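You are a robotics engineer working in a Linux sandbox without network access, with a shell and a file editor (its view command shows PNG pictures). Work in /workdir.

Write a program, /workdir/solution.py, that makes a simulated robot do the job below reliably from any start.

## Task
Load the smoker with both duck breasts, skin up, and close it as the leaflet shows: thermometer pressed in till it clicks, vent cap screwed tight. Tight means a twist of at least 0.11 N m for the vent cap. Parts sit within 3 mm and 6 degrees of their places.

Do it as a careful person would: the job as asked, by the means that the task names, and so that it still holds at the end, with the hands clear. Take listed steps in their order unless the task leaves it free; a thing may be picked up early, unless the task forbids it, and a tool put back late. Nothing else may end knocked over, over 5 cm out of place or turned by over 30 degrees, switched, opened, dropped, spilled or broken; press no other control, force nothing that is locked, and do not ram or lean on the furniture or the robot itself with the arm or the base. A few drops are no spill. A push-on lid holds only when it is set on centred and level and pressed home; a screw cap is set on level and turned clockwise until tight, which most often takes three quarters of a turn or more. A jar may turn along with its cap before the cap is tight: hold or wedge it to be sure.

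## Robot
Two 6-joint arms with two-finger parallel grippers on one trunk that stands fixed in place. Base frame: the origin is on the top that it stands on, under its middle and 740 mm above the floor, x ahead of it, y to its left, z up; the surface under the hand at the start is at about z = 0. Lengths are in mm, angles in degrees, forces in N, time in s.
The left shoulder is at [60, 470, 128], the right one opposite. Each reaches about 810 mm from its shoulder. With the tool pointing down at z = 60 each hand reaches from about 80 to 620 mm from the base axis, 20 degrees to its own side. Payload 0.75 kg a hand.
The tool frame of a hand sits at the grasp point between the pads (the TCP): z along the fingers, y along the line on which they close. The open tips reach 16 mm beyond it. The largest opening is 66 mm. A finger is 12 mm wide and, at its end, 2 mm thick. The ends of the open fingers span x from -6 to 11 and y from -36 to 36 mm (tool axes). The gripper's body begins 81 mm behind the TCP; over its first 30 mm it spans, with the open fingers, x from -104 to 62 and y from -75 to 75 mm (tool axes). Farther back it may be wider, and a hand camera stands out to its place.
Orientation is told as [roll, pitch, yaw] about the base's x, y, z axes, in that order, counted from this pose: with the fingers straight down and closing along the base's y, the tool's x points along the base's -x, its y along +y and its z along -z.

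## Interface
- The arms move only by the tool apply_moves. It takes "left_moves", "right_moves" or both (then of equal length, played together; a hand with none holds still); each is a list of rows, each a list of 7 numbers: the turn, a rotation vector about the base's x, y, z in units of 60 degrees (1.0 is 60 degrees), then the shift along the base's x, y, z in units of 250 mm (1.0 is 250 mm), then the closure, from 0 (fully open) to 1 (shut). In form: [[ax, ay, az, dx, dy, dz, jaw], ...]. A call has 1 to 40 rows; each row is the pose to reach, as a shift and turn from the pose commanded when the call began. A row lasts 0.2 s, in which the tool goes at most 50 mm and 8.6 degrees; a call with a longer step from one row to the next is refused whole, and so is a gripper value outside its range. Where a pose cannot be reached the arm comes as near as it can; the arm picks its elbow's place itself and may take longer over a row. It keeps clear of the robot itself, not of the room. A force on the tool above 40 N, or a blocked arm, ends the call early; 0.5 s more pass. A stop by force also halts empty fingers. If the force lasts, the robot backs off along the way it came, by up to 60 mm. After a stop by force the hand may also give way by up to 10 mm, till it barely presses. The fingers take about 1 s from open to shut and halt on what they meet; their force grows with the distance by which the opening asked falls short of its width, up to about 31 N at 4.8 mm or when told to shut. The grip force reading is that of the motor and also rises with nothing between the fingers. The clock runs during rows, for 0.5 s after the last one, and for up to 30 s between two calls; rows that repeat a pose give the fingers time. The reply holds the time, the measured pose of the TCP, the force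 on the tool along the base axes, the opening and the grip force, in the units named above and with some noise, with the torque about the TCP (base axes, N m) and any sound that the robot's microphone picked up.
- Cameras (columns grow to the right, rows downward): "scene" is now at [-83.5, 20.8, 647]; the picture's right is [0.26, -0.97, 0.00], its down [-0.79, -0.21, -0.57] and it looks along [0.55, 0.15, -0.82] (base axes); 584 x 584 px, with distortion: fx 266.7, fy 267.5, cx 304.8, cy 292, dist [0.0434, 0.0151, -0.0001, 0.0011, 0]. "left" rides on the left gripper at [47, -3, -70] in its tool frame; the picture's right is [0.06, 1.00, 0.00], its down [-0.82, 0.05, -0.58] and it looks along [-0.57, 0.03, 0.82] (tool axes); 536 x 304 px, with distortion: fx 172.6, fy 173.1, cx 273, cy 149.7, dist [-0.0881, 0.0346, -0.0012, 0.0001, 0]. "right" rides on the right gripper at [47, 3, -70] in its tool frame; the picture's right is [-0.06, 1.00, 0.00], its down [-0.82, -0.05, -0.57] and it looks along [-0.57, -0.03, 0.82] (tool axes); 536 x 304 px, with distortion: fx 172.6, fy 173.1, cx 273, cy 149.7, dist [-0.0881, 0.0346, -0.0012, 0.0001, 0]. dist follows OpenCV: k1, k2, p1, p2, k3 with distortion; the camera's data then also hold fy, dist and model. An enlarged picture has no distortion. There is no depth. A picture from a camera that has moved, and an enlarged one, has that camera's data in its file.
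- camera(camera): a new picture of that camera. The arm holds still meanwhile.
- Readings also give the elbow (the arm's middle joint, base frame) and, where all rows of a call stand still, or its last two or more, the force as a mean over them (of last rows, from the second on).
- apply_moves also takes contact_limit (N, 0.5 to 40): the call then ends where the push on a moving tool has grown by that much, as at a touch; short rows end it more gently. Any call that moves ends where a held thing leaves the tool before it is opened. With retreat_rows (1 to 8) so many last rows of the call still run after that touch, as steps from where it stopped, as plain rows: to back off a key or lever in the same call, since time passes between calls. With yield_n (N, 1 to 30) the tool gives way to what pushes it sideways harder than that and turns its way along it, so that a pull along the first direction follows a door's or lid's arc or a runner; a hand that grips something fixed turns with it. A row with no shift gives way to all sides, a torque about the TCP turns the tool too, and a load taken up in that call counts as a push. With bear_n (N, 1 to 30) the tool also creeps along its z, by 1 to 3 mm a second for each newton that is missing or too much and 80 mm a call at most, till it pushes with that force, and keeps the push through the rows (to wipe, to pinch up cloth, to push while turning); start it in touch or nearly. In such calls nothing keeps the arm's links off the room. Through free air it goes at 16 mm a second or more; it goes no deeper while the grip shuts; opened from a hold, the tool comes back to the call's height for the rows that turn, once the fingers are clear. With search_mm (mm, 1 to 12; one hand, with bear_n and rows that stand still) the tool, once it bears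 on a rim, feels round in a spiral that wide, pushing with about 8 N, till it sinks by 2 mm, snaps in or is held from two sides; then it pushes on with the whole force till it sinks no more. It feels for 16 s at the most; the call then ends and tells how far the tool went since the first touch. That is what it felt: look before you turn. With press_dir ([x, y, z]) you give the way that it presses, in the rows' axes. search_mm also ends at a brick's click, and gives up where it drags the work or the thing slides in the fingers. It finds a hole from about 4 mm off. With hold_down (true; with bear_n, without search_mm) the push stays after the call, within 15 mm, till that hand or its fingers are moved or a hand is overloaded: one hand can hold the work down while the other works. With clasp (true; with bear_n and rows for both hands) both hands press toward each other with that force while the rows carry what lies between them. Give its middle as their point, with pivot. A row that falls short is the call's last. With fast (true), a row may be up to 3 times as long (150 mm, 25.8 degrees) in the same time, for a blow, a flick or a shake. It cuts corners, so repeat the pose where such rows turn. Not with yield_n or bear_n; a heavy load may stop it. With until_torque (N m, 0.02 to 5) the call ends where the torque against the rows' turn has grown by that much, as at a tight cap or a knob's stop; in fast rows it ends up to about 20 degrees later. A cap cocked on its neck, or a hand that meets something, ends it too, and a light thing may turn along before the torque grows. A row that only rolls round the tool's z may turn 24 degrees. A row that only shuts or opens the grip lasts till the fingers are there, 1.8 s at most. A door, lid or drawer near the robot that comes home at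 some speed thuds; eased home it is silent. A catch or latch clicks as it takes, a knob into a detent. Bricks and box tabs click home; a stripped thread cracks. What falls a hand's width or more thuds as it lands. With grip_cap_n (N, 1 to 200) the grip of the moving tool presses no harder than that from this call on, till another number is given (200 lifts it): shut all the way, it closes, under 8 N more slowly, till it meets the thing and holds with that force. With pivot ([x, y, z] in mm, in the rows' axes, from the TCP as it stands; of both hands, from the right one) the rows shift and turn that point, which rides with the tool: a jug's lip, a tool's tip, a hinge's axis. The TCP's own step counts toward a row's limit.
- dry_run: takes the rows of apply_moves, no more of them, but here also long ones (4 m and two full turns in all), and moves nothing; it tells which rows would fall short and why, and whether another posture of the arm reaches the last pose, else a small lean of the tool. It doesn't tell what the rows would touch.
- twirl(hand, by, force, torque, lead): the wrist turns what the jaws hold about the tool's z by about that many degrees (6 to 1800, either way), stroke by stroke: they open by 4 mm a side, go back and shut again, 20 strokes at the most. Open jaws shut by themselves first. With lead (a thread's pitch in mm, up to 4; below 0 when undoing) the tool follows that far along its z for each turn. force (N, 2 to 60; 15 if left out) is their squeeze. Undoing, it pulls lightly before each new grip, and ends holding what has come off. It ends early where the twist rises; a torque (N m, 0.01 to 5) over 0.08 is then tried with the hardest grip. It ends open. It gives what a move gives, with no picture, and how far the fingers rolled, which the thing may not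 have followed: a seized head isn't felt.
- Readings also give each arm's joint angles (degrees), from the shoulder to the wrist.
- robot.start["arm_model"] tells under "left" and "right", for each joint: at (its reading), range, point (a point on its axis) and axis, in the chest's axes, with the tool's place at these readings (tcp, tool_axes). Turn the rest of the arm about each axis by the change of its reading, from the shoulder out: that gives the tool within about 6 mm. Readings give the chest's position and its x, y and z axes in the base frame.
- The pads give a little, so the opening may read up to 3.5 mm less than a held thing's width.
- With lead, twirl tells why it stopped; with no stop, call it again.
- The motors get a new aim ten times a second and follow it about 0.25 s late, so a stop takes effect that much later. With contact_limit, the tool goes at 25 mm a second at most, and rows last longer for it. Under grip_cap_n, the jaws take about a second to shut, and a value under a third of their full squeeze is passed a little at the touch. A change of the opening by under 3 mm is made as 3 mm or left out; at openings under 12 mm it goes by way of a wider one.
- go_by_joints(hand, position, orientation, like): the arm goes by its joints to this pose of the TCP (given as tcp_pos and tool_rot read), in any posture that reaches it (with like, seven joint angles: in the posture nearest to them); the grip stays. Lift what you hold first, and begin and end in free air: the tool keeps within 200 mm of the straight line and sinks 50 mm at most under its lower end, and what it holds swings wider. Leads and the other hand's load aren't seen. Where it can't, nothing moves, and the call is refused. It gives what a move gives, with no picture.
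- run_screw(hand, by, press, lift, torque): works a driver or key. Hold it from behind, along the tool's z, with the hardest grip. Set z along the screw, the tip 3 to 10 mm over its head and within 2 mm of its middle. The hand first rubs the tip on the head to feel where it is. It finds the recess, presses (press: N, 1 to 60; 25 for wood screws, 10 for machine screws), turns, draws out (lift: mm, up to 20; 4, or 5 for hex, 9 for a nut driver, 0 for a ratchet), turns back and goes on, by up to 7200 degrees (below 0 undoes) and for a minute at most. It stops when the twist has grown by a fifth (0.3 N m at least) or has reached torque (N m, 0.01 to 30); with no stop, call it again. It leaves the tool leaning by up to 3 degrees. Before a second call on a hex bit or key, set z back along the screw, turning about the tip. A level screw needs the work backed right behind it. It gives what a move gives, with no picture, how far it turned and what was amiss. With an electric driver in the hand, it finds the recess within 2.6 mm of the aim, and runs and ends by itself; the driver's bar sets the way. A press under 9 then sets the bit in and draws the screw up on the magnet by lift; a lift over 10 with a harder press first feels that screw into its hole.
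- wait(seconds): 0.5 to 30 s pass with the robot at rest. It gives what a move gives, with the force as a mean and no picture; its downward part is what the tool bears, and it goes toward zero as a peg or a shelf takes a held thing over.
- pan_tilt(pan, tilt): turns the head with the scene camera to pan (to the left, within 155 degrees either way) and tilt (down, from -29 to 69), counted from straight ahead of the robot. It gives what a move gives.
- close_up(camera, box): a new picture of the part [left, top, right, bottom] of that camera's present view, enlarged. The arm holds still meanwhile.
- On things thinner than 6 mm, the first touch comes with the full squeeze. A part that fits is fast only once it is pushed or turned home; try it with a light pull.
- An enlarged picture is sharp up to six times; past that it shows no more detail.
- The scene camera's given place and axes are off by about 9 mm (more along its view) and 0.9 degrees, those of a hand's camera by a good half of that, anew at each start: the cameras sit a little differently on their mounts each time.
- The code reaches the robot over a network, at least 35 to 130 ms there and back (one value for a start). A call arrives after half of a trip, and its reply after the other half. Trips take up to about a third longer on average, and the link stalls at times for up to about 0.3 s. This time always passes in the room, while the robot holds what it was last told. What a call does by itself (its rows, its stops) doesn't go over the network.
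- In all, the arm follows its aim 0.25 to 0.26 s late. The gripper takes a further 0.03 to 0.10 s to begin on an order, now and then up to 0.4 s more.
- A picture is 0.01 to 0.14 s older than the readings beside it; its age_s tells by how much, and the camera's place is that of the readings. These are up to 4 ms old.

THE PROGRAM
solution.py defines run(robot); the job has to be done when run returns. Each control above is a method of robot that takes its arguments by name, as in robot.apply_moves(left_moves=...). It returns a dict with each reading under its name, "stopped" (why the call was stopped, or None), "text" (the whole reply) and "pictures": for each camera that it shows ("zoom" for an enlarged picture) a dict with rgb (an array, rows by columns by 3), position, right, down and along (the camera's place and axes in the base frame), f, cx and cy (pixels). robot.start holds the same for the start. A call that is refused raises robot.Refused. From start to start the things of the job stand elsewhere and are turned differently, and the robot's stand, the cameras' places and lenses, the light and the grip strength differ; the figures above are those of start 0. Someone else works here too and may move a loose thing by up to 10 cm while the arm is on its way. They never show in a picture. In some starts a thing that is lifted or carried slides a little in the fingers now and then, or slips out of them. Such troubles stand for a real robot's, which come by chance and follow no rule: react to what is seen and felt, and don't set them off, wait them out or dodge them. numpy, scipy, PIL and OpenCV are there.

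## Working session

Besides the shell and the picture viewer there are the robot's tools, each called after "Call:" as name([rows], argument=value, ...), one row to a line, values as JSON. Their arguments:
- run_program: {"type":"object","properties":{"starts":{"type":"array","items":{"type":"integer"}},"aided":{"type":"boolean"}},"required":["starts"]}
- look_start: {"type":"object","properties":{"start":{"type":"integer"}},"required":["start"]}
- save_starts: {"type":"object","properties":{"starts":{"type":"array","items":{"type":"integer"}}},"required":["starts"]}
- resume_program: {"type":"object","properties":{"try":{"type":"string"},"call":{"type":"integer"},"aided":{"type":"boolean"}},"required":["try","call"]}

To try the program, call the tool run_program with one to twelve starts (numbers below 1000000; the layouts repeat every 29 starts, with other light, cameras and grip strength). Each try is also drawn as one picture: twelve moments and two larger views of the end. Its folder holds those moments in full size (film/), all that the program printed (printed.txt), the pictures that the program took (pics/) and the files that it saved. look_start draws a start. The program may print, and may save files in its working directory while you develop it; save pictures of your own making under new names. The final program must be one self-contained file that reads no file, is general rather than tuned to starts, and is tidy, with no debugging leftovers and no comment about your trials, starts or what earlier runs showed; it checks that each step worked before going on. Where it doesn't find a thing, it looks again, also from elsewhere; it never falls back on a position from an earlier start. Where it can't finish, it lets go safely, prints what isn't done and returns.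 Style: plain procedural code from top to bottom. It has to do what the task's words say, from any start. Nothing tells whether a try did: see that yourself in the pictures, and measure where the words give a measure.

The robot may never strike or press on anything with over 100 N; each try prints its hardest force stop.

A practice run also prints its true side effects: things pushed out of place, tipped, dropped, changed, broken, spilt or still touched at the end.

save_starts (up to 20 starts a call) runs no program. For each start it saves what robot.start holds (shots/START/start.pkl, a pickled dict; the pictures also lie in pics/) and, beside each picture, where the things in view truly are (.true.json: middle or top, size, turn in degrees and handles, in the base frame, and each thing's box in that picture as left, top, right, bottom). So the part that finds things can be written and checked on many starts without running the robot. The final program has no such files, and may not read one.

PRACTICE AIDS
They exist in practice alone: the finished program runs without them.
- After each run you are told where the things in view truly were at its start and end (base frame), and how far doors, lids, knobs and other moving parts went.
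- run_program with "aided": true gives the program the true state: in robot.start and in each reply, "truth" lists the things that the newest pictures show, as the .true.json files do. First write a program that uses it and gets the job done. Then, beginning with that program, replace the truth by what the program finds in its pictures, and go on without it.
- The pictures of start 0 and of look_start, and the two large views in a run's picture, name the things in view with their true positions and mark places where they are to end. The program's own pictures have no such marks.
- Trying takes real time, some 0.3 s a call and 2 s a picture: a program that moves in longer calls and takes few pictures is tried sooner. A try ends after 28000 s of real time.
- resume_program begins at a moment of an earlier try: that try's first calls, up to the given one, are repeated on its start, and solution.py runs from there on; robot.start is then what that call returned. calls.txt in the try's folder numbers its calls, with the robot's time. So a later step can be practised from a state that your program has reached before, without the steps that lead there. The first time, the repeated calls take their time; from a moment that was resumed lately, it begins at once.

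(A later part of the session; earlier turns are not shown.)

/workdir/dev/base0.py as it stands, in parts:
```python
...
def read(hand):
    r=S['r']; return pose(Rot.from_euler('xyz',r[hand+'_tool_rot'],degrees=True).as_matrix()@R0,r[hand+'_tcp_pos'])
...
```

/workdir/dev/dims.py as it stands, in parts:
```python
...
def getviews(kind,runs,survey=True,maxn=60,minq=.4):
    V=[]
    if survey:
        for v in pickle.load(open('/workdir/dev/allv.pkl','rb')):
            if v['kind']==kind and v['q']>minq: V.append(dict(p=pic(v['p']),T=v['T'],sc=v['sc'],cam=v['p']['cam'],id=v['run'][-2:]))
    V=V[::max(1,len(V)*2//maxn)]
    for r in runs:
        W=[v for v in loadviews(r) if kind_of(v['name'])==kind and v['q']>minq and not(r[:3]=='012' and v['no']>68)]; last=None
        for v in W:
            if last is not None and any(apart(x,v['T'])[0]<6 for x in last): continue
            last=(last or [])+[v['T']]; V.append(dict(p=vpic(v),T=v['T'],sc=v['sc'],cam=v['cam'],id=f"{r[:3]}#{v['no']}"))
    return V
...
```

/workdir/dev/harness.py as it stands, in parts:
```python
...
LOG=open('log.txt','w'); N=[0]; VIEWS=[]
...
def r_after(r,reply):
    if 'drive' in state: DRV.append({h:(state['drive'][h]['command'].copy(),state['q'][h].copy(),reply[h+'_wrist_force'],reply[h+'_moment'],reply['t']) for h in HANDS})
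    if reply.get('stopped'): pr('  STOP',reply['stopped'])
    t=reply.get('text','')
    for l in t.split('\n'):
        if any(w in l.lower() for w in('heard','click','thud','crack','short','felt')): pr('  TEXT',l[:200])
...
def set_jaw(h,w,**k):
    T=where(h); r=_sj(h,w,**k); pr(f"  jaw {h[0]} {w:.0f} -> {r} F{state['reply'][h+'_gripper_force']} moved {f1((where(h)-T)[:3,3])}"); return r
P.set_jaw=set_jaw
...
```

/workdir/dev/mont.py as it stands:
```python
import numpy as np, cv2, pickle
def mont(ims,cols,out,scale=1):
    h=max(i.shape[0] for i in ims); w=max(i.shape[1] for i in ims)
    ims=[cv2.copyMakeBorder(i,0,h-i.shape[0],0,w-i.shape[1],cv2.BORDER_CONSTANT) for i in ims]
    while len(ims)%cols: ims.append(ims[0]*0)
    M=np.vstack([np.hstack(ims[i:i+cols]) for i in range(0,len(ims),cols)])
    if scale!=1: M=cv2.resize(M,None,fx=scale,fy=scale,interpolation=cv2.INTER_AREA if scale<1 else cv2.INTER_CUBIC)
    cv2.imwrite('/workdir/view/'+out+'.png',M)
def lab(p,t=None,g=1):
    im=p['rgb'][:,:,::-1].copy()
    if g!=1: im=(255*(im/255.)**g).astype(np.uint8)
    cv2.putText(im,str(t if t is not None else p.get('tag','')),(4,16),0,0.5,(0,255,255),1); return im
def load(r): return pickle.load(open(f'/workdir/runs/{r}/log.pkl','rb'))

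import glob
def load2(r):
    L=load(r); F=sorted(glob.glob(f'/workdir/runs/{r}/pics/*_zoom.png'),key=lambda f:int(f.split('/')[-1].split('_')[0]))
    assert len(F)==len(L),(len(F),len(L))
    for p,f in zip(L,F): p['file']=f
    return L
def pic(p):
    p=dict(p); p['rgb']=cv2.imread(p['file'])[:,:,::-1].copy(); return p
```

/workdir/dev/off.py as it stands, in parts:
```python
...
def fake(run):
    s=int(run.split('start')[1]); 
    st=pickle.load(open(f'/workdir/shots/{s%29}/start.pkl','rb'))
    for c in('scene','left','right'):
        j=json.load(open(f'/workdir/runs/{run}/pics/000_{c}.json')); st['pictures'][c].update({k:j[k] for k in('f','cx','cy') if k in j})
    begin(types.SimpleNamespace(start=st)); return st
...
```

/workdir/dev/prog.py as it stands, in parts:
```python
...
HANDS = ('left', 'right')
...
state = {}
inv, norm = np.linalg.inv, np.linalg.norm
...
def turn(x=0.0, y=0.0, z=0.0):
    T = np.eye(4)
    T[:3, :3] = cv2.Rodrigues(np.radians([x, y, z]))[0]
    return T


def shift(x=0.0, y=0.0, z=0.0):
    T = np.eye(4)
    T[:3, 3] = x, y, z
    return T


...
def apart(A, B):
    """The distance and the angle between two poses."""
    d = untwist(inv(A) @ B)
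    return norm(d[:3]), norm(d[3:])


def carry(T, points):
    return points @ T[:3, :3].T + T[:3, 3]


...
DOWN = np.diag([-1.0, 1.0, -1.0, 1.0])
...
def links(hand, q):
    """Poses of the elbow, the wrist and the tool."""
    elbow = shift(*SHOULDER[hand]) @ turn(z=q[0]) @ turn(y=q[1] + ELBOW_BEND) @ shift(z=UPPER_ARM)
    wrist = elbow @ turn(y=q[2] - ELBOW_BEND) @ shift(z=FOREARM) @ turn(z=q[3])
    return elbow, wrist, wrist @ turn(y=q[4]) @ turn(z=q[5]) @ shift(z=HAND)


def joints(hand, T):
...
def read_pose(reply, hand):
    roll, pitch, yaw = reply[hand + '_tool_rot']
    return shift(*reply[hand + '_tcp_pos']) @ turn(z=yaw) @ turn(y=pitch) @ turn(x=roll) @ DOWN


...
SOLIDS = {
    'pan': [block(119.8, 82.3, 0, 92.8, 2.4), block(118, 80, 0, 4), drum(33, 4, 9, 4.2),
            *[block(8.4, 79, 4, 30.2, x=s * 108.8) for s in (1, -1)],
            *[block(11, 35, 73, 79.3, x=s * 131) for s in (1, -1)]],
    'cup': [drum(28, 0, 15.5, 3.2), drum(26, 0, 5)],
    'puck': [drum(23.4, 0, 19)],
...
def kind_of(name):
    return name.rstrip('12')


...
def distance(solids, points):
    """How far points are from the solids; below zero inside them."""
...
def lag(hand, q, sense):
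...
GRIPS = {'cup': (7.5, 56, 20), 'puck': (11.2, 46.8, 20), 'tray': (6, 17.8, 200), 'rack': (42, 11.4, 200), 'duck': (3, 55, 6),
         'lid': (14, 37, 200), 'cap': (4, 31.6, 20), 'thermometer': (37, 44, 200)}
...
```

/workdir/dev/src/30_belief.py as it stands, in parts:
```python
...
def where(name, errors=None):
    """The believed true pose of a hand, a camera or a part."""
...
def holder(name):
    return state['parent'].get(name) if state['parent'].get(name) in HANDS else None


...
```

```bash
cd /workdir/dev; sed -i "s/state\['drive'\]\[h\]\['command'\].copy()/state['drive'][h].get('command',state['q'][h]).copy()/" harness.py
cat > mock.py <<'E'
# kinematic stand-in for the robot: catches exceptions and planning failures. python mock.py MODULE layout...
import sys,os,importlib
os.makedirs('/tmp/mock_start99',exist_ok=True); os.chdir('/tmp/mock_start99'); sys.path.insert(0,'/workdir/dev')
from off import *
from scipy.spatial.transform import Rotation as Ro
class Mock:
    class Refused(Exception): pass
    def __init__(s,k):
        s.start=pickle.load(open(f'/workdir/shots/{k}/start.pkl','rb')); s.truth=json.load(open(f'/workdir/shots/{k}/pics/000_scene.true.json'))['things']
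        s.T={h:read_pose(s.start,h) for h in HANDS}; s.jaw={h:0 for h in HANDS}; s.t=0; s.n=0
    def reply(s):
        r=dict(t=s.t,stopped=None,text='heard: click',truth=s.truth); s.n+=1
        for h in HANDS:
            q=joints(h,s.T[h]); d=state['drive'][h]
            T=links(h,q-lag(h,q,d['sense']))[2] if 'sense' in d else s.T[h]
            w=66*(1-s.jaw[h]); tip=carry(where(h),np.array([2,0,12.]))
            for n in state['poses']:
                k=kind_of(n)
                if k in GRIPS and (holder(n)==h or distance(SOLIDS[k],carry(inv(where(n)),tip[None]))[0]<(22 if k=='cup' else 1)): w=max(w,GRIPS[k][1]-1)
            r.update({h+'_tcp_pos':T[:3,3].tolist(),h+'_tool_rot':Ro.from_matrix((T@DOWN)[:3,:3]).as_euler('xyz',degrees=True).tolist(),h+'_width':w,h+'_gripper_force':0,h+'_wrist_force':[0,0,0],h+'_moment':[0,0,.3*(q[5]>60)]})
        return r
    def apply_moves(s,**k):
        for h in HANDS:
            rows=k.get(h+'_moves')
            if not rows: continue
            assert len(rows)<=40; T0=s.T[h]
            for r in rows:
                T=turn(*np.array(r[:3])*60)@shift(*-T0[:3,3])@T0; T[:3,3]=T0[:3,3]+np.array(r[3:6])*250
                d,a=apart(T,s.T[h]); assert d<50.01 and a<8.61,(d,a); assert 0<=r[6]<=1
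                q=joints(h,T)
                if apart(links(h,q)[2],T)[0]>1 or abs(q[5])>179 or q[4]>129 or q[1]>73: print('  OUT OF REACH',h,q,T[:3,3])
                s.T[h]=T; s.jaw[h]=r[6]; s.t+=.2
        s.t+=.6; return s.reply()
    def go_by_joints(s,hand,position,orientation): s.T[hand]=shift(*position)@DOWN; return s.reply()
    def wait(s,seconds): s.t+=seconds; return s.reply()
    def close_up(s,camera,box):
        r=s.reply(); p=dict(s.start['pictures'][camera])
        if camera!='scene':
            C=read_pose(r,camera)@state['mount'][camera]; p.update(position=C[:3,3],right=C[:3,0],down=C[:3,1],along=C[:3,2])
        r['pictures']={'zoom':p}; return r
P.measure=lambda *a,**k: True
P.measure_fingers=lambda *a,**k: True
M=importlib.import_module(sys.argv[1])
import harness
P.measure=lambda *a,**k: True
for k in sys.argv[2:]:
    R=Mock(int(k)); t=time.time(); harness.LOG.seek(0); harness.LOG.truncate()
    if hasattr(M,'mocked'): M.mocked(R)
    M.run(R); L=open('log.txt').read()
    print('==',k,f'{R.t:.0f}s {R.n} calls cpu {time.time()-t:.0f}',' | '.join(l.split('] ')[1] for l in L.split('\n') if any(w in l for w in('WAY','no way','False','PRESS','TIGHT','NOT'))))
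    if 'Traceback' in L: print(L[L.index('Traceback'):][-900:])
E
python mock.py exp7 12 13
```

```text
== 12 178s 182 calls cpu 4 WAY lid right 2.8691549149541284 16.000000000000018 | WAY thermometer right 2.533562689816015 24.00000000000002 | PRESS True | WAY cap right 1.199176619174748 7.999999999999981 | TIGHT True
== 13 151s 148 calls cpu 4 WAY lid right 4.538864681407665 15.999999999999995 | WAY thermometer right 7.405173744813318 40.00000000000001 | PRESS True | WAY cap right 0.4270428490388114 8.000000000000027 | TIGHT True
```

Call:
run_program(starts=[99,100,140], aided=true)

```text
start 99: the program ran to its end; ended at 619 s after 607 calls; force stops 1, the hardest at 40 N; side effects: none; picture: runs/018_start99/film.png
truly, at the start (base frame, mm): smoker pan middle [351.0, 14.0, 47.0], turned -19.0 degrees; steel cup middle [236.0, 225.0, 17.0], turned -103.0 degrees; oak chip puck middle [404.0, 232.0, 19.0], turned -96.0 degrees; drip tray middle [288.0, 395.0, 20.0], turned -89.0 degrees; wire rack middle [453.0, 399.0, 37.0], turned -89.0 degrees; duck breast middle [280.0, -265.0, 22.0], turned -85.0 degrees; duck breast middle [280.0, -355.0, 22.0], turned -93.0 degrees; smoker lid middle [443.0, -290.0, 29.0], turned -90.0 degrees; dial thermometer middle [263.0, -430.0, 35.0], turned -90.0 degrees; vent cap middle [125.0, -333.0, 9.0], turned -83.0 degrees; duck board middle [373.0, -310.0, 22.0], turned -90.0 degrees; rack board middle [367.0, 352.0, 5.0], turned -89.0 degrees; smoker leaflet middle [643.0, 20.0, 133.0], turned -90.0 degrees; blue tea towel middle [324.0, -589.0, 27.0], its own corners [[218.0, -520.0, 1.0], [353.0, -593.0, 1.0], [464.0, -575.0, 4.0], [229.0, -560.0, 38.0]], 15% lying open
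truly, at the end (base frame, mm): smoker pan middle [351.0, -21.0, 47.0], turned -9.0 degrees; steel cup middle [236.0, 225.0, 17.0], turned -103.0 degrees; oak chip puck middle [404.0, 232.0, 19.0], turned -96.0 degrees; drip tray middle [288.0, 395.0, 20.0], turned -89.0 degrees; wire rack middle [453.0, 399.0, 37.0], turned -89.0 degrees; duck breast middle [280.0, -265.0, 22.0], turned -85.0 degrees; duck breast middle [280.0, -355.0, 22.0], turned -93.0 degrees; smoker lid middle [352.0, -22.0, 107.0], turned -9.0 degrees; dial thermometer middle [449.0, -37.0, 103.0], turned -38.0 degrees; vent cap middle [265.0, -9.0, 107.0], turned 83.0 degrees; blue tea towel middle [324.0, -589.0, 27.0], its own corners [[218.0, -520.0, 1.0], [353.0, -593.0, 1.0], [464.0, -575.0, 4.0], [229.0, -560.0, 38.0]], 15% lying open; rack board middle [367.0, 352.0, 5.0], turned -89.0 degrees; duck board middle [373.0, -310.0, 22.0], turned -90.0 degrees

start 100: the program ran to its end; ended at 688 s after 648 calls; force stops 1, the hardest at 40 N; side effects: none; picture: runs/018_start100/film.png
truly, at the start (base frame, mm): smoker pan middle [383.0, 34.0, 47.0], turned 1.0 degrees; steel cup middle [224.0, 235.0, 17.0], turned 128.0 degrees; oak chip puck middle [433.0, 250.0, 19.0], turned 168.0 degrees; drip tray middle [293.0, 406.0, 20.0], turned -89.0 degrees; wire rack middle [458.0, 408.0, 37.0], turned -89.0 degrees; duck breast middle [280.0, -265.0, 22.0], turned -85.0 degrees; duck breast middle [137.0, -271.0, 13.0], turned 168.0 degrees; smoker lid middle [477.0, -351.0, 29.0], turned 72.0 degrees; dial thermometer middle [263.0, -430.0, 35.0], turned -90.0 degrees; vent cap middle [174.0, -152.0, 9.0], turned -41.0 degrees; duck board middle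 [373.0, -310.0, 22.0], turned -90.0 degrees; smoker leaflet middle [643.0, 20.0, 133.0], turned -90.0 degrees; rack board middle [372.0, 362.0, 5.0], turned -89.0 degrees
truly, at the end (base frame, mm): smoker pan middle [387.0, -1.0, 47.0], turned 12.0 degrees; steel cup middle [224.0, 235.0, 17.0], turned 128.0 degrees; oak chip puck middle [433.0, 250.0, 19.0], turned 168.0 degrees; drip tray middle [293.0, 406.0, 20.0], turned -89.0 degrees; wire rack middle [458.0, 408.0, 37.0], turned -89.0 degrees; duck breast middle [280.0, -265.0, 22.0], turned -85.0 degrees; duck breast middle [137.0, -271.0, 13.0], turned 168.0 degrees; smoker lid middle [388.0, -1.0, 107.0], turned 12.0 degrees; dial thermometer middle [484.0, 19.0, 110.0], turned -108.0 degrees; vent cap middle [302.0, -20.0, 107.0], turned -44.0 degrees; blue tea towel middle [324.0, -589.0, 27.0], its own corners [[218.0, -520.0, 1.0], [353.0, -593.0, 1.0], [464.0, -575.0, 4.0], [229.0, -560.0, 38.0]], 15% lying open; rack board middle [372.0, 362.0, 5.0], turned -89.0 degrees; duck board middle [373.0, -310.0, 22.0], turned -90.0 degrees

start 140: the program ran to its end; ended at 701 s after 660 calls; force stops 1, the hardest at 40 N; side effects: none; picture: runs/018_start140/film.png
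truly, at the start (base frame, mm): smoker pan middle [340.0, -12.0, 47.0], turned -13.0 degrees; steel cup middle [216.0, 187.0, 17.0], turned 139.0 degrees; oak chip puck middle [370.0, 174.0, 19.0], turned -56.0 degrees; drip tray middle [291.0, 367.0, 20.0], turned -92.0 degrees; wire rack middle [456.0, 362.0, 37.0], turned -92.0 degrees; duck breast middle [280.0, -315.0, 22.0], turned -85.0 degrees; duck breast middle [280.0, -405.0, 22.0], turned -93.0 degrees; smoker lid middle [443.0, -340.0, 29.0], turned -90.0 degrees; dial thermometer middle [263.0, -480.0, 35.0], turned -90.0 degrees; vent cap middle [153.0, -210.0, 9.0], turned -41.0 degrees; duck board middle [373.0, -360.0, 22.0], turned -90.0 degrees; rack board middle [368.0, 320.0, 5.0], turned -92.0 degrees; smoker leaflet middle [652.0, -11.0, 133.0], turned -90.0 degrees
truly, at the end (base frame, mm): smoker pan middle [334.0, 22.0, 47.0], turned -23.0 degrees; steel cup middle [216.0, 187.0, 17.0], turned 139.0 degrees; oak chip puck middle [370.0, 174.0, 19.0], turned -56.0 degrees; drip tray middle [291.0, 367.0, 20.0], turned -92.0 degrees; wire rack middle [456.0, 362.0, 37.0], turned -92.0 degrees; duck breast middle [280.0, -315.0, 22.0], turned -85.0 degrees; duck breast middle [280.0, -405.0, 22.0], turned -93.0 degrees; smoker lid middle [333.0, 24.0, 107.0], turned -23.0 degrees; dial thermometer middle [423.0, -15.0, 108.0], turned -55.0 degrees; vent cap middle [253.0, 59.0, 107.0], turned -53.0 degrees; blue tea towel middle [324.0, -639.0, 27.0], its own corners [[218.0, -570.0, 1.0], [353.0, -643.0, 1.0], [464.0, -625.0, 4.0], [229.0, -610.0, 38.0]], 15% lying open; duck board middle [373.0, -360.0, 22.0], turned -90.0 degrees; rack board middle [368.0, 320.0, 5.0], turned -92.0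 degrees
```

```bash
cd /workdir/runs; for s in 99 100 140; do echo == $s; sed '/TRUE cap/q' 018_start$s/log.txt | grep -v "see#.* \(ok\|none\)\|jaw\|calib\|TRUE lid" | cut -c1-100 | sed 's/ Mz.*//; s/ F (.*//' | awk '/  off|  R /{printf "%s;", $0; next} {print}' | sed 's/  */ /g' | cut -c1-1500; done
```

```text
== 99
[10] [True]
[37] WAY lid right 2.8849799746471954 16.000000000000018
[48] take ['lid', 'right'] True
[54] off lid 1.4 18.4 0.6 xy -0.2 -1.4;[61] off lid 1.2 9.4 0.1 xy -1.1 -0.4;[67] off lid 0.9 12.4 0.5 xy -0.6 -0.6;[69] off lid 0.3 10.7 0.4 xy -0.2 -0.2;[71] off lid 1.3 2.9 1.5 xy 0.0 1.3;[71] put ['lid', 'pan'] True
[75] off lid 1.4 1.5 0.5 xy -1.1 0.9 F ;[80] off lid 0.8 1.2 0.2 xy -0.7 -0.4 F ;[80] WAY thermometer right 2.4984897560196275 24.00000000000002
[93] take ['thermometer', 'right'] True
[101] off thermometer 0.7 48.9 0.3 xy 98.2 -0.7;[106] off thermometer 0.6 36.4 0.2 xy 98.1 0.1;[109] off thermometer 1.0 22.7 0.3 xy 97.3 -1.3;[109] put ['thermometer', 'lid'] True
[114] off thermometer 0.5 21.8 0.5 xy 97.5 -0.9 F ;[119] off thermometer 0.3 21.5 0.2 xy 97.6 -0.0 F ;[119] TRUE thermometer 98.0 1.0 93.0 yaw -29 tilt 1
[124] R 446.2 -16.9 198.6 F [-10.5, -12.7, -4.9];[125] R 446.1 -16.5 198.6 F [-3.5, -5.6, 0.0];[126] R 445.0 -15.0 198.3 F [-1.6, -2.2, 0.7];[128] R 446.9 -17.5 166.3 F [0.0, 0.5, 3.5];[129] R 446.3 -16.5 170.2 F [13.0, 15.0, 3.8];[129] R 448.3 -18.3 165.2 F [2.4, 3.3, 4.8];[130] R 445.2 -18.6 166.4 F [11.1, 11.1, 0.2];[131] R 446.0 -17.5 164.9 F [-10.9, -14.9, -4.7];[132] R 446.0 -15.3 170.3 F [8.6, 9.3, -0.1];[133] R 446.3 -15.9 165.2 F [0.5, 2.7, 3.4];[133] R 447.3 -15.4 160.2 F [4.0, 6.7, 10.8];[134] R 446.7 -16.5 155.4 F [-0.2, 1.4, 8.6];[135] R 446.7 -16.8 153.2 F [-3.9, -2.8, 9.9];[136] R 446.4 -17.3 153.2 F [0.1, 1.3, 11.2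];[137] R 446.6 -17.2 152.9 F [7.9, 10.3, 19.3];[138] R 446.0 -17.8 150.0 F [10.5, 13.8, 20.7];[138] R 445.8 -17.9 149.9 F [2.4, 5.1, 16.4];[139] R 445.8 -18.2 149.9 F [12.8, 17.5, 24.2];[140] R 445.2 -19.3 147.5 F [16.0, 20.8, 26.2];[141] STOP stopped in row 1 (right hand): the force on the tool passed its limit at 40 N (the read
[141] R 444.2 -19.4 147.4 F [-5.9, -5.9, -3.3];[143] R 445.0 -18.6 204.7 F [-11.9, -14.9, -6.8];[145] R 446.0 -17.6 205.0 F [-2.4, -2.0, 1.8];[145] PRESS False
[145] off thermometer 0.1 7.5 1.6 xy 97.8 -0.4 F ;[150] TRUE thermometer 97.7 -1.2 78.0 yaw -29 tilt 1
[150] WAY cap right 1.3306161564728722 7.999999999999981
[161] take ['cap', 'right'] True
[170] off cap 0.8 18.9 0.6 xy -89.9 -0.8;[172] off cap 0.7 12.9 0.3 xy -89.0 0.1;[174] off cap 0.1 -1.0 0.3 xy -89.1 -0.7;[174] put ['cap', 'lid'] True
[179] off cap 0.4 -1.0 0.5 xy -89.3 -1.0 F ;[189] off cap 0.4 -0.6 0.4 xy -89.0 -1.0 F ;[189] TRUE thermometer 97.7 -1.2 78.0 yaw -29 tilt 1
[189] TRUE cap -88.2 -1.8 102.5 yaw 90 tilt 0
== 100
[11] [True]
[37] WAY lid right 4.658564536615436 24.000000000000004
[52] take ['lid', 'right'] True
[62] off lid 0.4 21.2 0.3 xy 0.1 0.4;[70] off lid 1.4 12.1 0.7 xy 1.4 0.3;[76] off lid 0.3 11.0 0.2 xy 0.2 0.2;[77] off lid 1.2 3.7 0.4 xy 0.7 1.0;[84] off lid 1.5 3.5 0.5 xy 0.7 1.4;[92] off lid 4.5 3.2 2.3 xy 1.4 4.3;[94] off lid 0.5 11.3 0.1 xy 0.4 0.3;[96] off lid 1.2 3.4 0.3 xy 0.2 1.2;[104] off lid 1.4 1.3 1.5 xy 0.7 1.2;[104] put ['lid', 'pan'] True
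[108] off lid 1.4 1.6 0.5 xy 0.6 1.3 F ;[114] off lid 0.3 -0.5 0.4 xy 0.2 0.3 F ;[114] WAY thermometer right 7.471731327261199 40.00000000000001
[129] take ['thermometer', 'right'] True
[138] off thermometer 1.4 48.9 0.2 xy 99.5 -0.7;[143] off thermometer 0.2 35.9 0.2 xy 99.1 0.4;[146] off thermometer 0.6 23.0 1.7 xy 99.5 0.6;[146] put ['thermometer', 'lid'] True
[150] see#55 r lid FAIL q0.54 n30 m0.5 d 0.6 0.2 0.6 0.1 -0.1 -0.0
[150] see#55 r lid FAIL q0.54 n30 m0.3 d 0.4 0.3 0.7 -0.2 -0.3 -0.2
[150] off thermometer 0.5 22.8 0.7 xy 98.9 0.1 F ;[156] off thermometer 0.3 22.5 1.4 xy 98.4 0.6 F ;[156] TRUE thermometer 97.0 1.3 94.0 yaw -120 tilt 2
[161] R 480.1 38.0 200.2 F [-13.5, 13.6, -6.3];[162] R 480.4 37.5 200.4 F [-12.3, 12.9, -6.1];[164] R 480.6 37.0 200.2 F [-1.9, 1.6, 1.9];[165] R 482.6 39.3 162.2 F [-2.3, 1.6, 2.4];[166] R 483.0 35.1 167.4 F [13.7, -13.8, 4.4];[167] R 483.8 36.1 168.4 F [7.4, -8.2, -0.1];[168] R 484.2 37.6 167.7 F [14.0, -15.8, 3.9];[168] R 483.7 38.5 163.8 F [-8.2, 8.8, -2.5];[169] R 484.0 37.4 167.4 F [-1.0, 0.4, -5.7];[170] R 484.4 37.3 169.7 F [13.7, -13.5, 2.7];[172] R 484.7 36.2 160.7 F [7.0, -7.0, 11.3];[173] R 484.1 36.8 159.8 F [3.0, -1.6, 10.4];[174] R 482.7 37.6 154.1 F [5.2, -4.2, 11.8];[175] R 482.4 37.9 153.4 F [8.1, -5.2, 17.0];[176] R 482.3 38.1 153.1 F [14.2, -11.8, 20.2];[176] R 482.5 39.0 152.8 F [3.3, -3.1, 16.3];[177] R 481.4 39.6 152.9 F [2.3, -0.6, 18.4];[178] R 481.2 39.8 152.7 F [17.3, -16.4, 29.7];[179] STOP stopped in row 1 (left hand): the force on the tool passed its limit at 40 N (the readi
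[179] R 480.5 41.2 153.0 F [2.7, -3.1, 2.1];[181] R 481.4 40.4 210.6 F [-13.2, 13.6, -7.3];[183] R 480.7 40.2 211.3 F [3.6, -3.0, 2.5];[183] PRESS False
[183] off thermometer 0.2 13.0 1.2 xy 98.9 1.0 F ;[189] TRUE thermometer 98.1 2.3 84.0 yaw -119 tilt 1
[189] WAY cap right 0.5286045869674721 7.999999999999981
[203] take ['cap', 'right'] True
[208] off cap 0.4 18.3 1.1 xy -88.3 -0.1;[214] off cap 0.9 12.3 0.4 xy -87.6 -0.2;[217] off cap 1.7 -0.6 1.2 xy -87.0 1.3;[217] put ['cap', 'lid'] True
[221] off cap 1.0 0.1 1.7 xy -87.5 0.7 F ;[227] off cap 1.0 -0.5 0.9 xy -87.6 0.9 F ;[227] TRUE thermometer 98.1 2.3 84.0 yaw -119 tilt 1
[227] TRUE cap -88.0 0.5 102.5 yaw -59 tilt 0
== 140
[11] [True]
[38] WAY lid right 1.799865483598574 8.000000000000027
[51] take ['lid', 'right'] True
[57] off lid 0.5 20.4 0.5 xy 0.3 -0.4;[64] off lid 1.0 11.3 0.2 xy 0.3 1.0;[69] off lid 1.3 10.8 0.4 xy -1.2 -0.4;[71] off lid 0.3 11.3 0.4 xy 0.3 -0.2;[73] off lid 1.4 1.4 0.3 xy 0.4 1.3;[73] put ['lid', 'pan'] True
[77] off lid 1.4 0.6 0.6 xy 0.1 1.4 F ;[83] off lid 1.3 0.2 0.4 xy 0.4 1.3 F ;[83] WAY thermometer right 1.6554241123436835 15.999999999999995
[98] take ['thermometer', 'right'] True
[107] off thermometer 0.7 46.7 0.3 xy 98.8 0.6;[115] off thermometer 1.6 35.3 0.3 xy 98.9 2.9;[121] off thermometer 0.5 36.3 0.1 xy 98.5 0.9;[124] off thermometer 0.3 21.2 0.6 xy 98.8 1.4;[124] put ['thermometer', 'lid'] True
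[128] off thermometer 0.5 20.9 1.1 xy 98.6 1.5 F ;[134] off thermometer 0.2 21.1 1.1 xy 98.8 1.3 F ;[134] TRUE thermometer 98.5 0.2 92.0 yaw -30 tilt 1
[139] R 437.7 -33.2 197.8 F [-10.5, -12.3, -5.8];[140] R 438.0 -32.5 197.9 F [-10.6, -12.7, -6.0];[142] R 436.8 -30.3 196.9 F [1.3, 0.9, 3.5];[143] R 438.5 -34.4 166.1 F [-1.1, 0.3, 2.0];[144] R 437.1 -30.8 167.3 F [11.7, 13.7, 2.3];[145] R 438.8 -30.5 162.7 F [-11.0, -11.0, -4.2];[146] R 439.1 -31.8 168.0 F [9.8, 11.6, 1.9];[147] R 435.3 -30.2 167.0 F [12.5, 13.7, 2.5];[148] R 436.2 -31.8 166.5 F [-2.3, -1.8, 1.7];[148] R 438.2 -32.1 165.1 F [-10.3, -12.4, -4.3];[150] R 438.5 -32.0 159.7 F [2.1, 5.0, 8.8];[151] R 437.9 -33.1 156.2 F [3.1, 2.5, 8.6];[152] R 437.6 -33.6 155.3 F [1.6, 2.5, 8.4];[152] R 437.6 -33.7 153.1 F [7.9, 11.0, 17.3];[153] R 437.4 -34.1 152.8 F [-4.9, -4.4, 8.1];[154] R 437.5 -34.2 152.8 F [11.7, 15.5, 20.2];[155] R 437.2 -34.6 152.8 F [4.9, 8.5, 18.4];[156] R 436.3 -35.8 152.0 F [14.6, 18.6, 26.3];[157] STOP stopped in row 1 (right hand): the force on the tool passed its limit at 40 N (the read
[157] R 436.4 -36.1 152.7 F [-5.4, -7.0, -3.3];[159] R 437.8 -34.6 209.1 F [-11.8, -12.3, -6.3];[161] R 439.3 -33.4 208.4 F [2.3, 2.3, 3.4];[161] PRESS False
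[161] off thermometer 0.9 12.3 1.1 xy 98.5 0.4 F ;[166] TRUE thermometer 98.0 -2.0 83.0 yaw -32 tilt 1
[166] WAY cap right 0.044762798825109334 8.537736462515939e-07
[182] take ['cap', 'right'] True
[188] off cap 1.3 19.4 0.5 xy -86.8 1.1;[195] off cap 1.4 10.4 0.2 xy -87.2 0.1;[199] off cap 0.6 12.8 0.2 xy -87.6 1.4;[201] off cap 1.2 0.3 1.1 xy -86.8 1.4;[201] put ['cap', 'lid'] True
[207] off cap 0.3 0.6 0.7 xy -88.0 0.8 F ;[212] off cap 0.2 -0.4 0.2 xy -88.1 1.2 F ;[212] TRUE thermometer 98.0 -2.0 83.0 yaw -32 tilt 1
[212] TRUE cap -88.5 1.1 102.5 yaw -30 tilt 0
```

```bash
cd /workdir/dev; awk '$2>169 && $2<174' ../runs/018_start100/calls.txt; for s in 99 100 140; do echo == $s; sed -n '/TRUE cap/,$p' ../runs/018_start$s/log.txt | grep -v "see#\|jaw\|TRUE [lt]" | awk '/ R /{n++; if(n%3==0||$11>0.12) printf "%d:%.2f/%.1f ", $13,$11,$15; next} {print ""; print}' | tr '\n' ' ' | tail -c 1500; echo; done
```

```text
143 169.3 s apply_moves
144 170.1 s apply_moves
145 172.1 s apply_moves
146 173.1 s apply_moves
== 99
33:0.01/0.5 -9:0.05/0.4 15:0.01/0.1 38:0.01/0.3 62:0.01/0.2 87:0.03/0.1 110:0.01/0.3 134:0.08/0.2 -134:0.03/0.0 -111:0.06/0.4 -87:0.08/0.5 -63:0.08/0.4 -38:0.02/0.2 -15:0.02/0.3 9:0.04/0.2 33:0.05/0.2 57:-0.00/0.0 81:0.03/0.1 105:0.07/0.3 129:0.04/0.3 153:0.09/0.1 -119:0.07/0.3 -95:0.04/0.2 -71:0.03/0.4 -47:0.05/0.2 -23:0.00/0.4 1:0.04/0.2 24:0.18/0.6 32:0.16/0.5 48:0.15/0.6 57:0.15/0.2 73:0.08/0.2 89:0.13/0.2 97:0.06/-0.0 105:0.16/0.1 112:0.13/0.3 121:0.11/0.1 129:0.18/0.2  [361]   STOP stopped in row 1 (left hand): the held thing left the tool; the commanded pose is now the measured one 144:0.02/0.4 -126:0.02/-0.3 -102:0.01/0.0 -78:0.01/-0.1 -54:0.05/0.3 -31:0.03/0.6 -7:-0.00/0.9 16:0.02/0.8 40:0.02/0.9 64:0.03/1.2 88:0.04/0.9 112:-0.04/0.8 137:0.03/0.1 -134:0.02/-0.4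 -110:-0.01/-0.4 -86:0.01/-0.1 -62:0.03/0.2 -39:0.02/0.5 -15:0.06/0.6 8:-0.01/1.0 32:0.04/0.9 55:0.00/1.3 80:0.00/1.1 104:0.01/0.7 128:-0.01/0.5 153:0.01/0.1 -118:0.00/-0.4 -94:-0.03/-0.2 -70:0.03/-0.1 -47:-0.04/0.4 -23:0.03/0.4 0:-0.01/0.7 24:-0.01/1.0 48:0.03/0.8 72:-0.00/0.6 96:0.00/0.8 120:0.01/0.4 145:-0.01/0.1 -126:0.02/-0.4 -102:0.03/-0.5 -78:-0.01/-0.2 -54:-0.01/-0.2 -31:-0.05/0.1 -7:0.03/0.6 15:0.04/1.1 40:0.01/0.9 64:0.03/0.7 88:0.00/0.8 112:-0.01/0.4 137:-0.00/-0.2 -136:-0.00/-0.5 -112:0.04/-0.5 -88:0.03/-0.2 -65:-0.00/0.1 -41:0.03/0.2 -17:0.04/0.6 6:0.01/0.5 30:0.03/0.7 54:-0.02/0.6 78:0.03/0.7 102:-0.01/0.8 127:0.03/0.1 151:-0.00/-0.1  [613] TIGHT True  [619] TRUE cap -86.8 -1.6 98.5 yaw 92 tilt 0 
== 100
.5 -84:0.08/0.6 -60:0.10/0.7 -36:0.04/0.7 -12:0.01/0.7 11:0.05/0.7 35:0.05/0.5 59:0.04/0.7 83:0.03/0.6 107:0.03/0.6 131:0.08/0.4 155:0.06/0.4 -124:0.05/0.7 -100:0.10/0.6 -76:0.07/0.6 -52:0.04/0.5 -28:0.04/0.5 -4:0.11/0.3 19:0.06/0.5 43:0.05/0.2 67:0.05/0.3 91:0.05/0.2 115:0.01/0.2 139:0.04/0.3 -140:0.05/0.3 -116:0.04/0.4 -92:0.04/0.1 -68:0.07/0.1 -44:0.06/0.6 -20:0.03/0.2 3:0.03/0.3 27:0.19/0.7 35:0.22/0.9 43:0.17/0.5 51:0.12/0.7 75:0.12/0.4 91:0.18/0.6 99:0.17/0.7  [409]   STOP stopped in row 1 (left hand): the held thing left the tool; the commanded pose is now the measured one 123:0.03/0.2 148:-0.01/-0.0 -123:0.03/-0.0 -100:-0.01/0.3 -76:0.01/0.3 -52:0.02/0.7 -28:0.01/0.9 -4:-0.00/1.0 19:0.03/1.1 42:0.01/1.1 67:0.03/1.0 91:0.04/0.6 115:-0.01/0.6 139:0.01/0.3 -131:0.05/-0.5 -108:0.01/0.1 -84:0.01/0.4 -60:-0.01/0.8 -37:0.04/0.9 -13:0.04/1.1 10:-0.00/1.0 35:0.02/0.8 59:-0.01/0.9 83:0.04/0.8 107:-0.01/0.4 132:-0.01/-0.1 156:0.01/-0.1 -124:-0.00/0.0 -99:0.03/-0.3 -76:-0.01/-0.0 -52:0.01/0.4 -28:0.03/0.5 -4:0.08/0.6 18:0.03/1.1 43:0.03/0.6 67:0.05/0.9 91:0.03/0.4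 115:0.04/0.3 140:0.00/-0.3 -132:0.03/-0.3 -108:0.03/-0.3 -84:0.05/-0.1 -60:0.03/0.1 -36:0.03/0.2 -12:0.02/0.4 11:0.04/0.7 35:0.04/0.6 59:0.03/0.7 83:0.00/0.5 107:-0.00/-0.1 131:0.03/-0.1 -139:0.04/-0.6 -115:0.06/-0.8 -92:0.03/-0.1 -68:0.01/0.3 -44:0.01/0.2 -21:0.01/0.7 3:0.05/0.6 27:0.01/0.6 51:0.01/0.3 75:-0.01/0.5 99:0.02/0.3 123:0.03/-0.1 148:0.02/-0.7  [681] TIGHT True  [688] TRUE cap -87.1 -0.9 98.5 yaw -56 tilt 0 
== 140
:0.09/0.6 -45:0.08/0.5 -22:0.06/0.7 2:0.06/0.2 26:0.08/0.5 50:0.08/0.6 74:0.06/0.5 98:0.09/0.5 122:0.07/0.4 146:0.06/0.6 -134:0.03/0.3 -109:0.03/0.2 -85:0.04/0.3 -62:0.05/0.7 -37:0.10/0.2 -14:0.07/0.4 9:0.03/0.7 33:0.09/0.5 57:0.03/0.5 81:0.08/0.4 106:0.04/0.4 129:0.05/0.6 153:0.09/0.5 -126:0.04/0.3 -101:0.05/0.2 -78:0.05/0.3 -54:0.05/0.4 -30:0.05/0.5 -6:0.11/0.6 17:0.15/0.9 25:0.22/0.8 32:0.35/1.3 40:0.56/2.2 48:0.45/1.9 57:0.30/1.3 64:0.36/1.6 90:0.05/0.1  [398]   STOP stopped in row 1 (right hand): the held thing left the tool; the commanded pose is now the measured one 107:0.06/0.2 131:0.05/-0.0 155:-0.01/-0.1 -125:0.04/-0.0 -102:0.04/0.3 -78:0.02/0.5 -54:0.05/0.7 -30:0.04/0.7 -6:0.04/1.1 17:0.05/1.0 41:0.08/1.0 65:0.05/0.9 89:0.07/0.7 114:0.04/0.3 138:0.03/-0.1 -141:0.01/-0.3 -117:0.01/0.1 -94:0.00/0.3 -70:0.00/0.5 -46:0.02/1.1 -22:0.04/1.0 1:0.03/1.2 25:0.03/1.1 49:0.02/1.1 73:0.01/0.6 97:-0.03/0.7 121:0.05/0.5 146:0.02/0.1 -133:0.02/-0.1 -110:0.01/0.3 -86:0.04/0.4 -62:0.03/0.7 -39:0.06/1.2 -15:0.02/1.4 9:-0.00/1.1 32:0.04/1.2 57:0.05/1.1 81:0.00/1.1 105:-0.01/0.7 129:0.04/0.2 153:0.02/0.3 -126:0.02/0.2 -102:0.02/0.5 -78:0.02/0.6 -54:0.02/1.0 -30:0.02/0.9 -7:0.01/1.1 17:0.01/1.0 41:0.01/1.1 65:0.01/0.8 89:0.02/0.4 113:0.04/0.3 138:-0.01/-0.1 -141:0.01/-0.1 -117:-0.01/-0.1 -94:0.03/0.6 -70:0.01/0.5 -46:0.05/0.9 -23:0.01/1.3 0:0.05/1.2 25:0.03/1.1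 48:0.02/1.2 73:0.07/1.0 97:0.01/0.7 121:0.01/0.5 146:0.02/0.1  [691] TIGHT True  [701] TRUE cap -89.0 2.4 98.5 yaw -30 tilt 0 
```

```bash
cd /workdir; ls dev dev/src runs | head -120; wc -l dev/src/*.py
```

```text
dev:
__pycache__
a1.py
a2.py
allv.pkl
armerr.pkl
base0.py
build.sh
d_pan.py
d_sec.py
d_tray.py
dims.py
exp1.py
exp2.py
exp3.py
exp4.py
exp5.py
exp6.py
exp7.py
exp8.py
fit0.py
harness.py
m_arm.py
m_fing.py
m_pan.py
m_pan2.py
m_pan3.py
m_parts.py
mock.py
mont.py
off.py
ov.py
prog.py
src
sv.py
t1.py
t2.py
t3.py
t4.py
t5.py
t6.py
t7.py
t_ekf.py
t_plan.py
v_ims.py
v_mask.py
vv.py

dev/src:
10_base.py
20_shapes.py
30_belief.py
40_fit.py
45_find.py
50_move.py
60_plan.py
70_act.py
80_close.py

runs:
002_start1
004_start0
005_start0
006_start1
006_start18
007_start16
007_start18
007_start21
008_start29
008_start31
008_start33
008_start34
008_start35
008_start36
008_start39
008_start43
008_start44
008_start46
008_start54
008_start55
009_start0
010_start18
010_start21
011_start21
012_start24
013_start41
013_start45
013_start53
013_start70
013_start74
013_start82
014_start100
014_start103
014_start111
014_start128
014_start140
014_start88
014_start99
015_start100
016_start1
016_start16
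016_start24
017_start100
017_start140
017_start99
018_start100
018_start140
018_start99
   94 dev/src/10_base.py
  158 dev/src/20_shapes.py
  141 dev/src/30_belief.py
  191 dev/src/40_fit.py
   15 dev/src/45_find.py
  133 dev/src/50_move.py
  170 dev/src/60_plan.py
  125 dev/src/70_act.py
   79 dev/src/80_close.py
 1106 total
```

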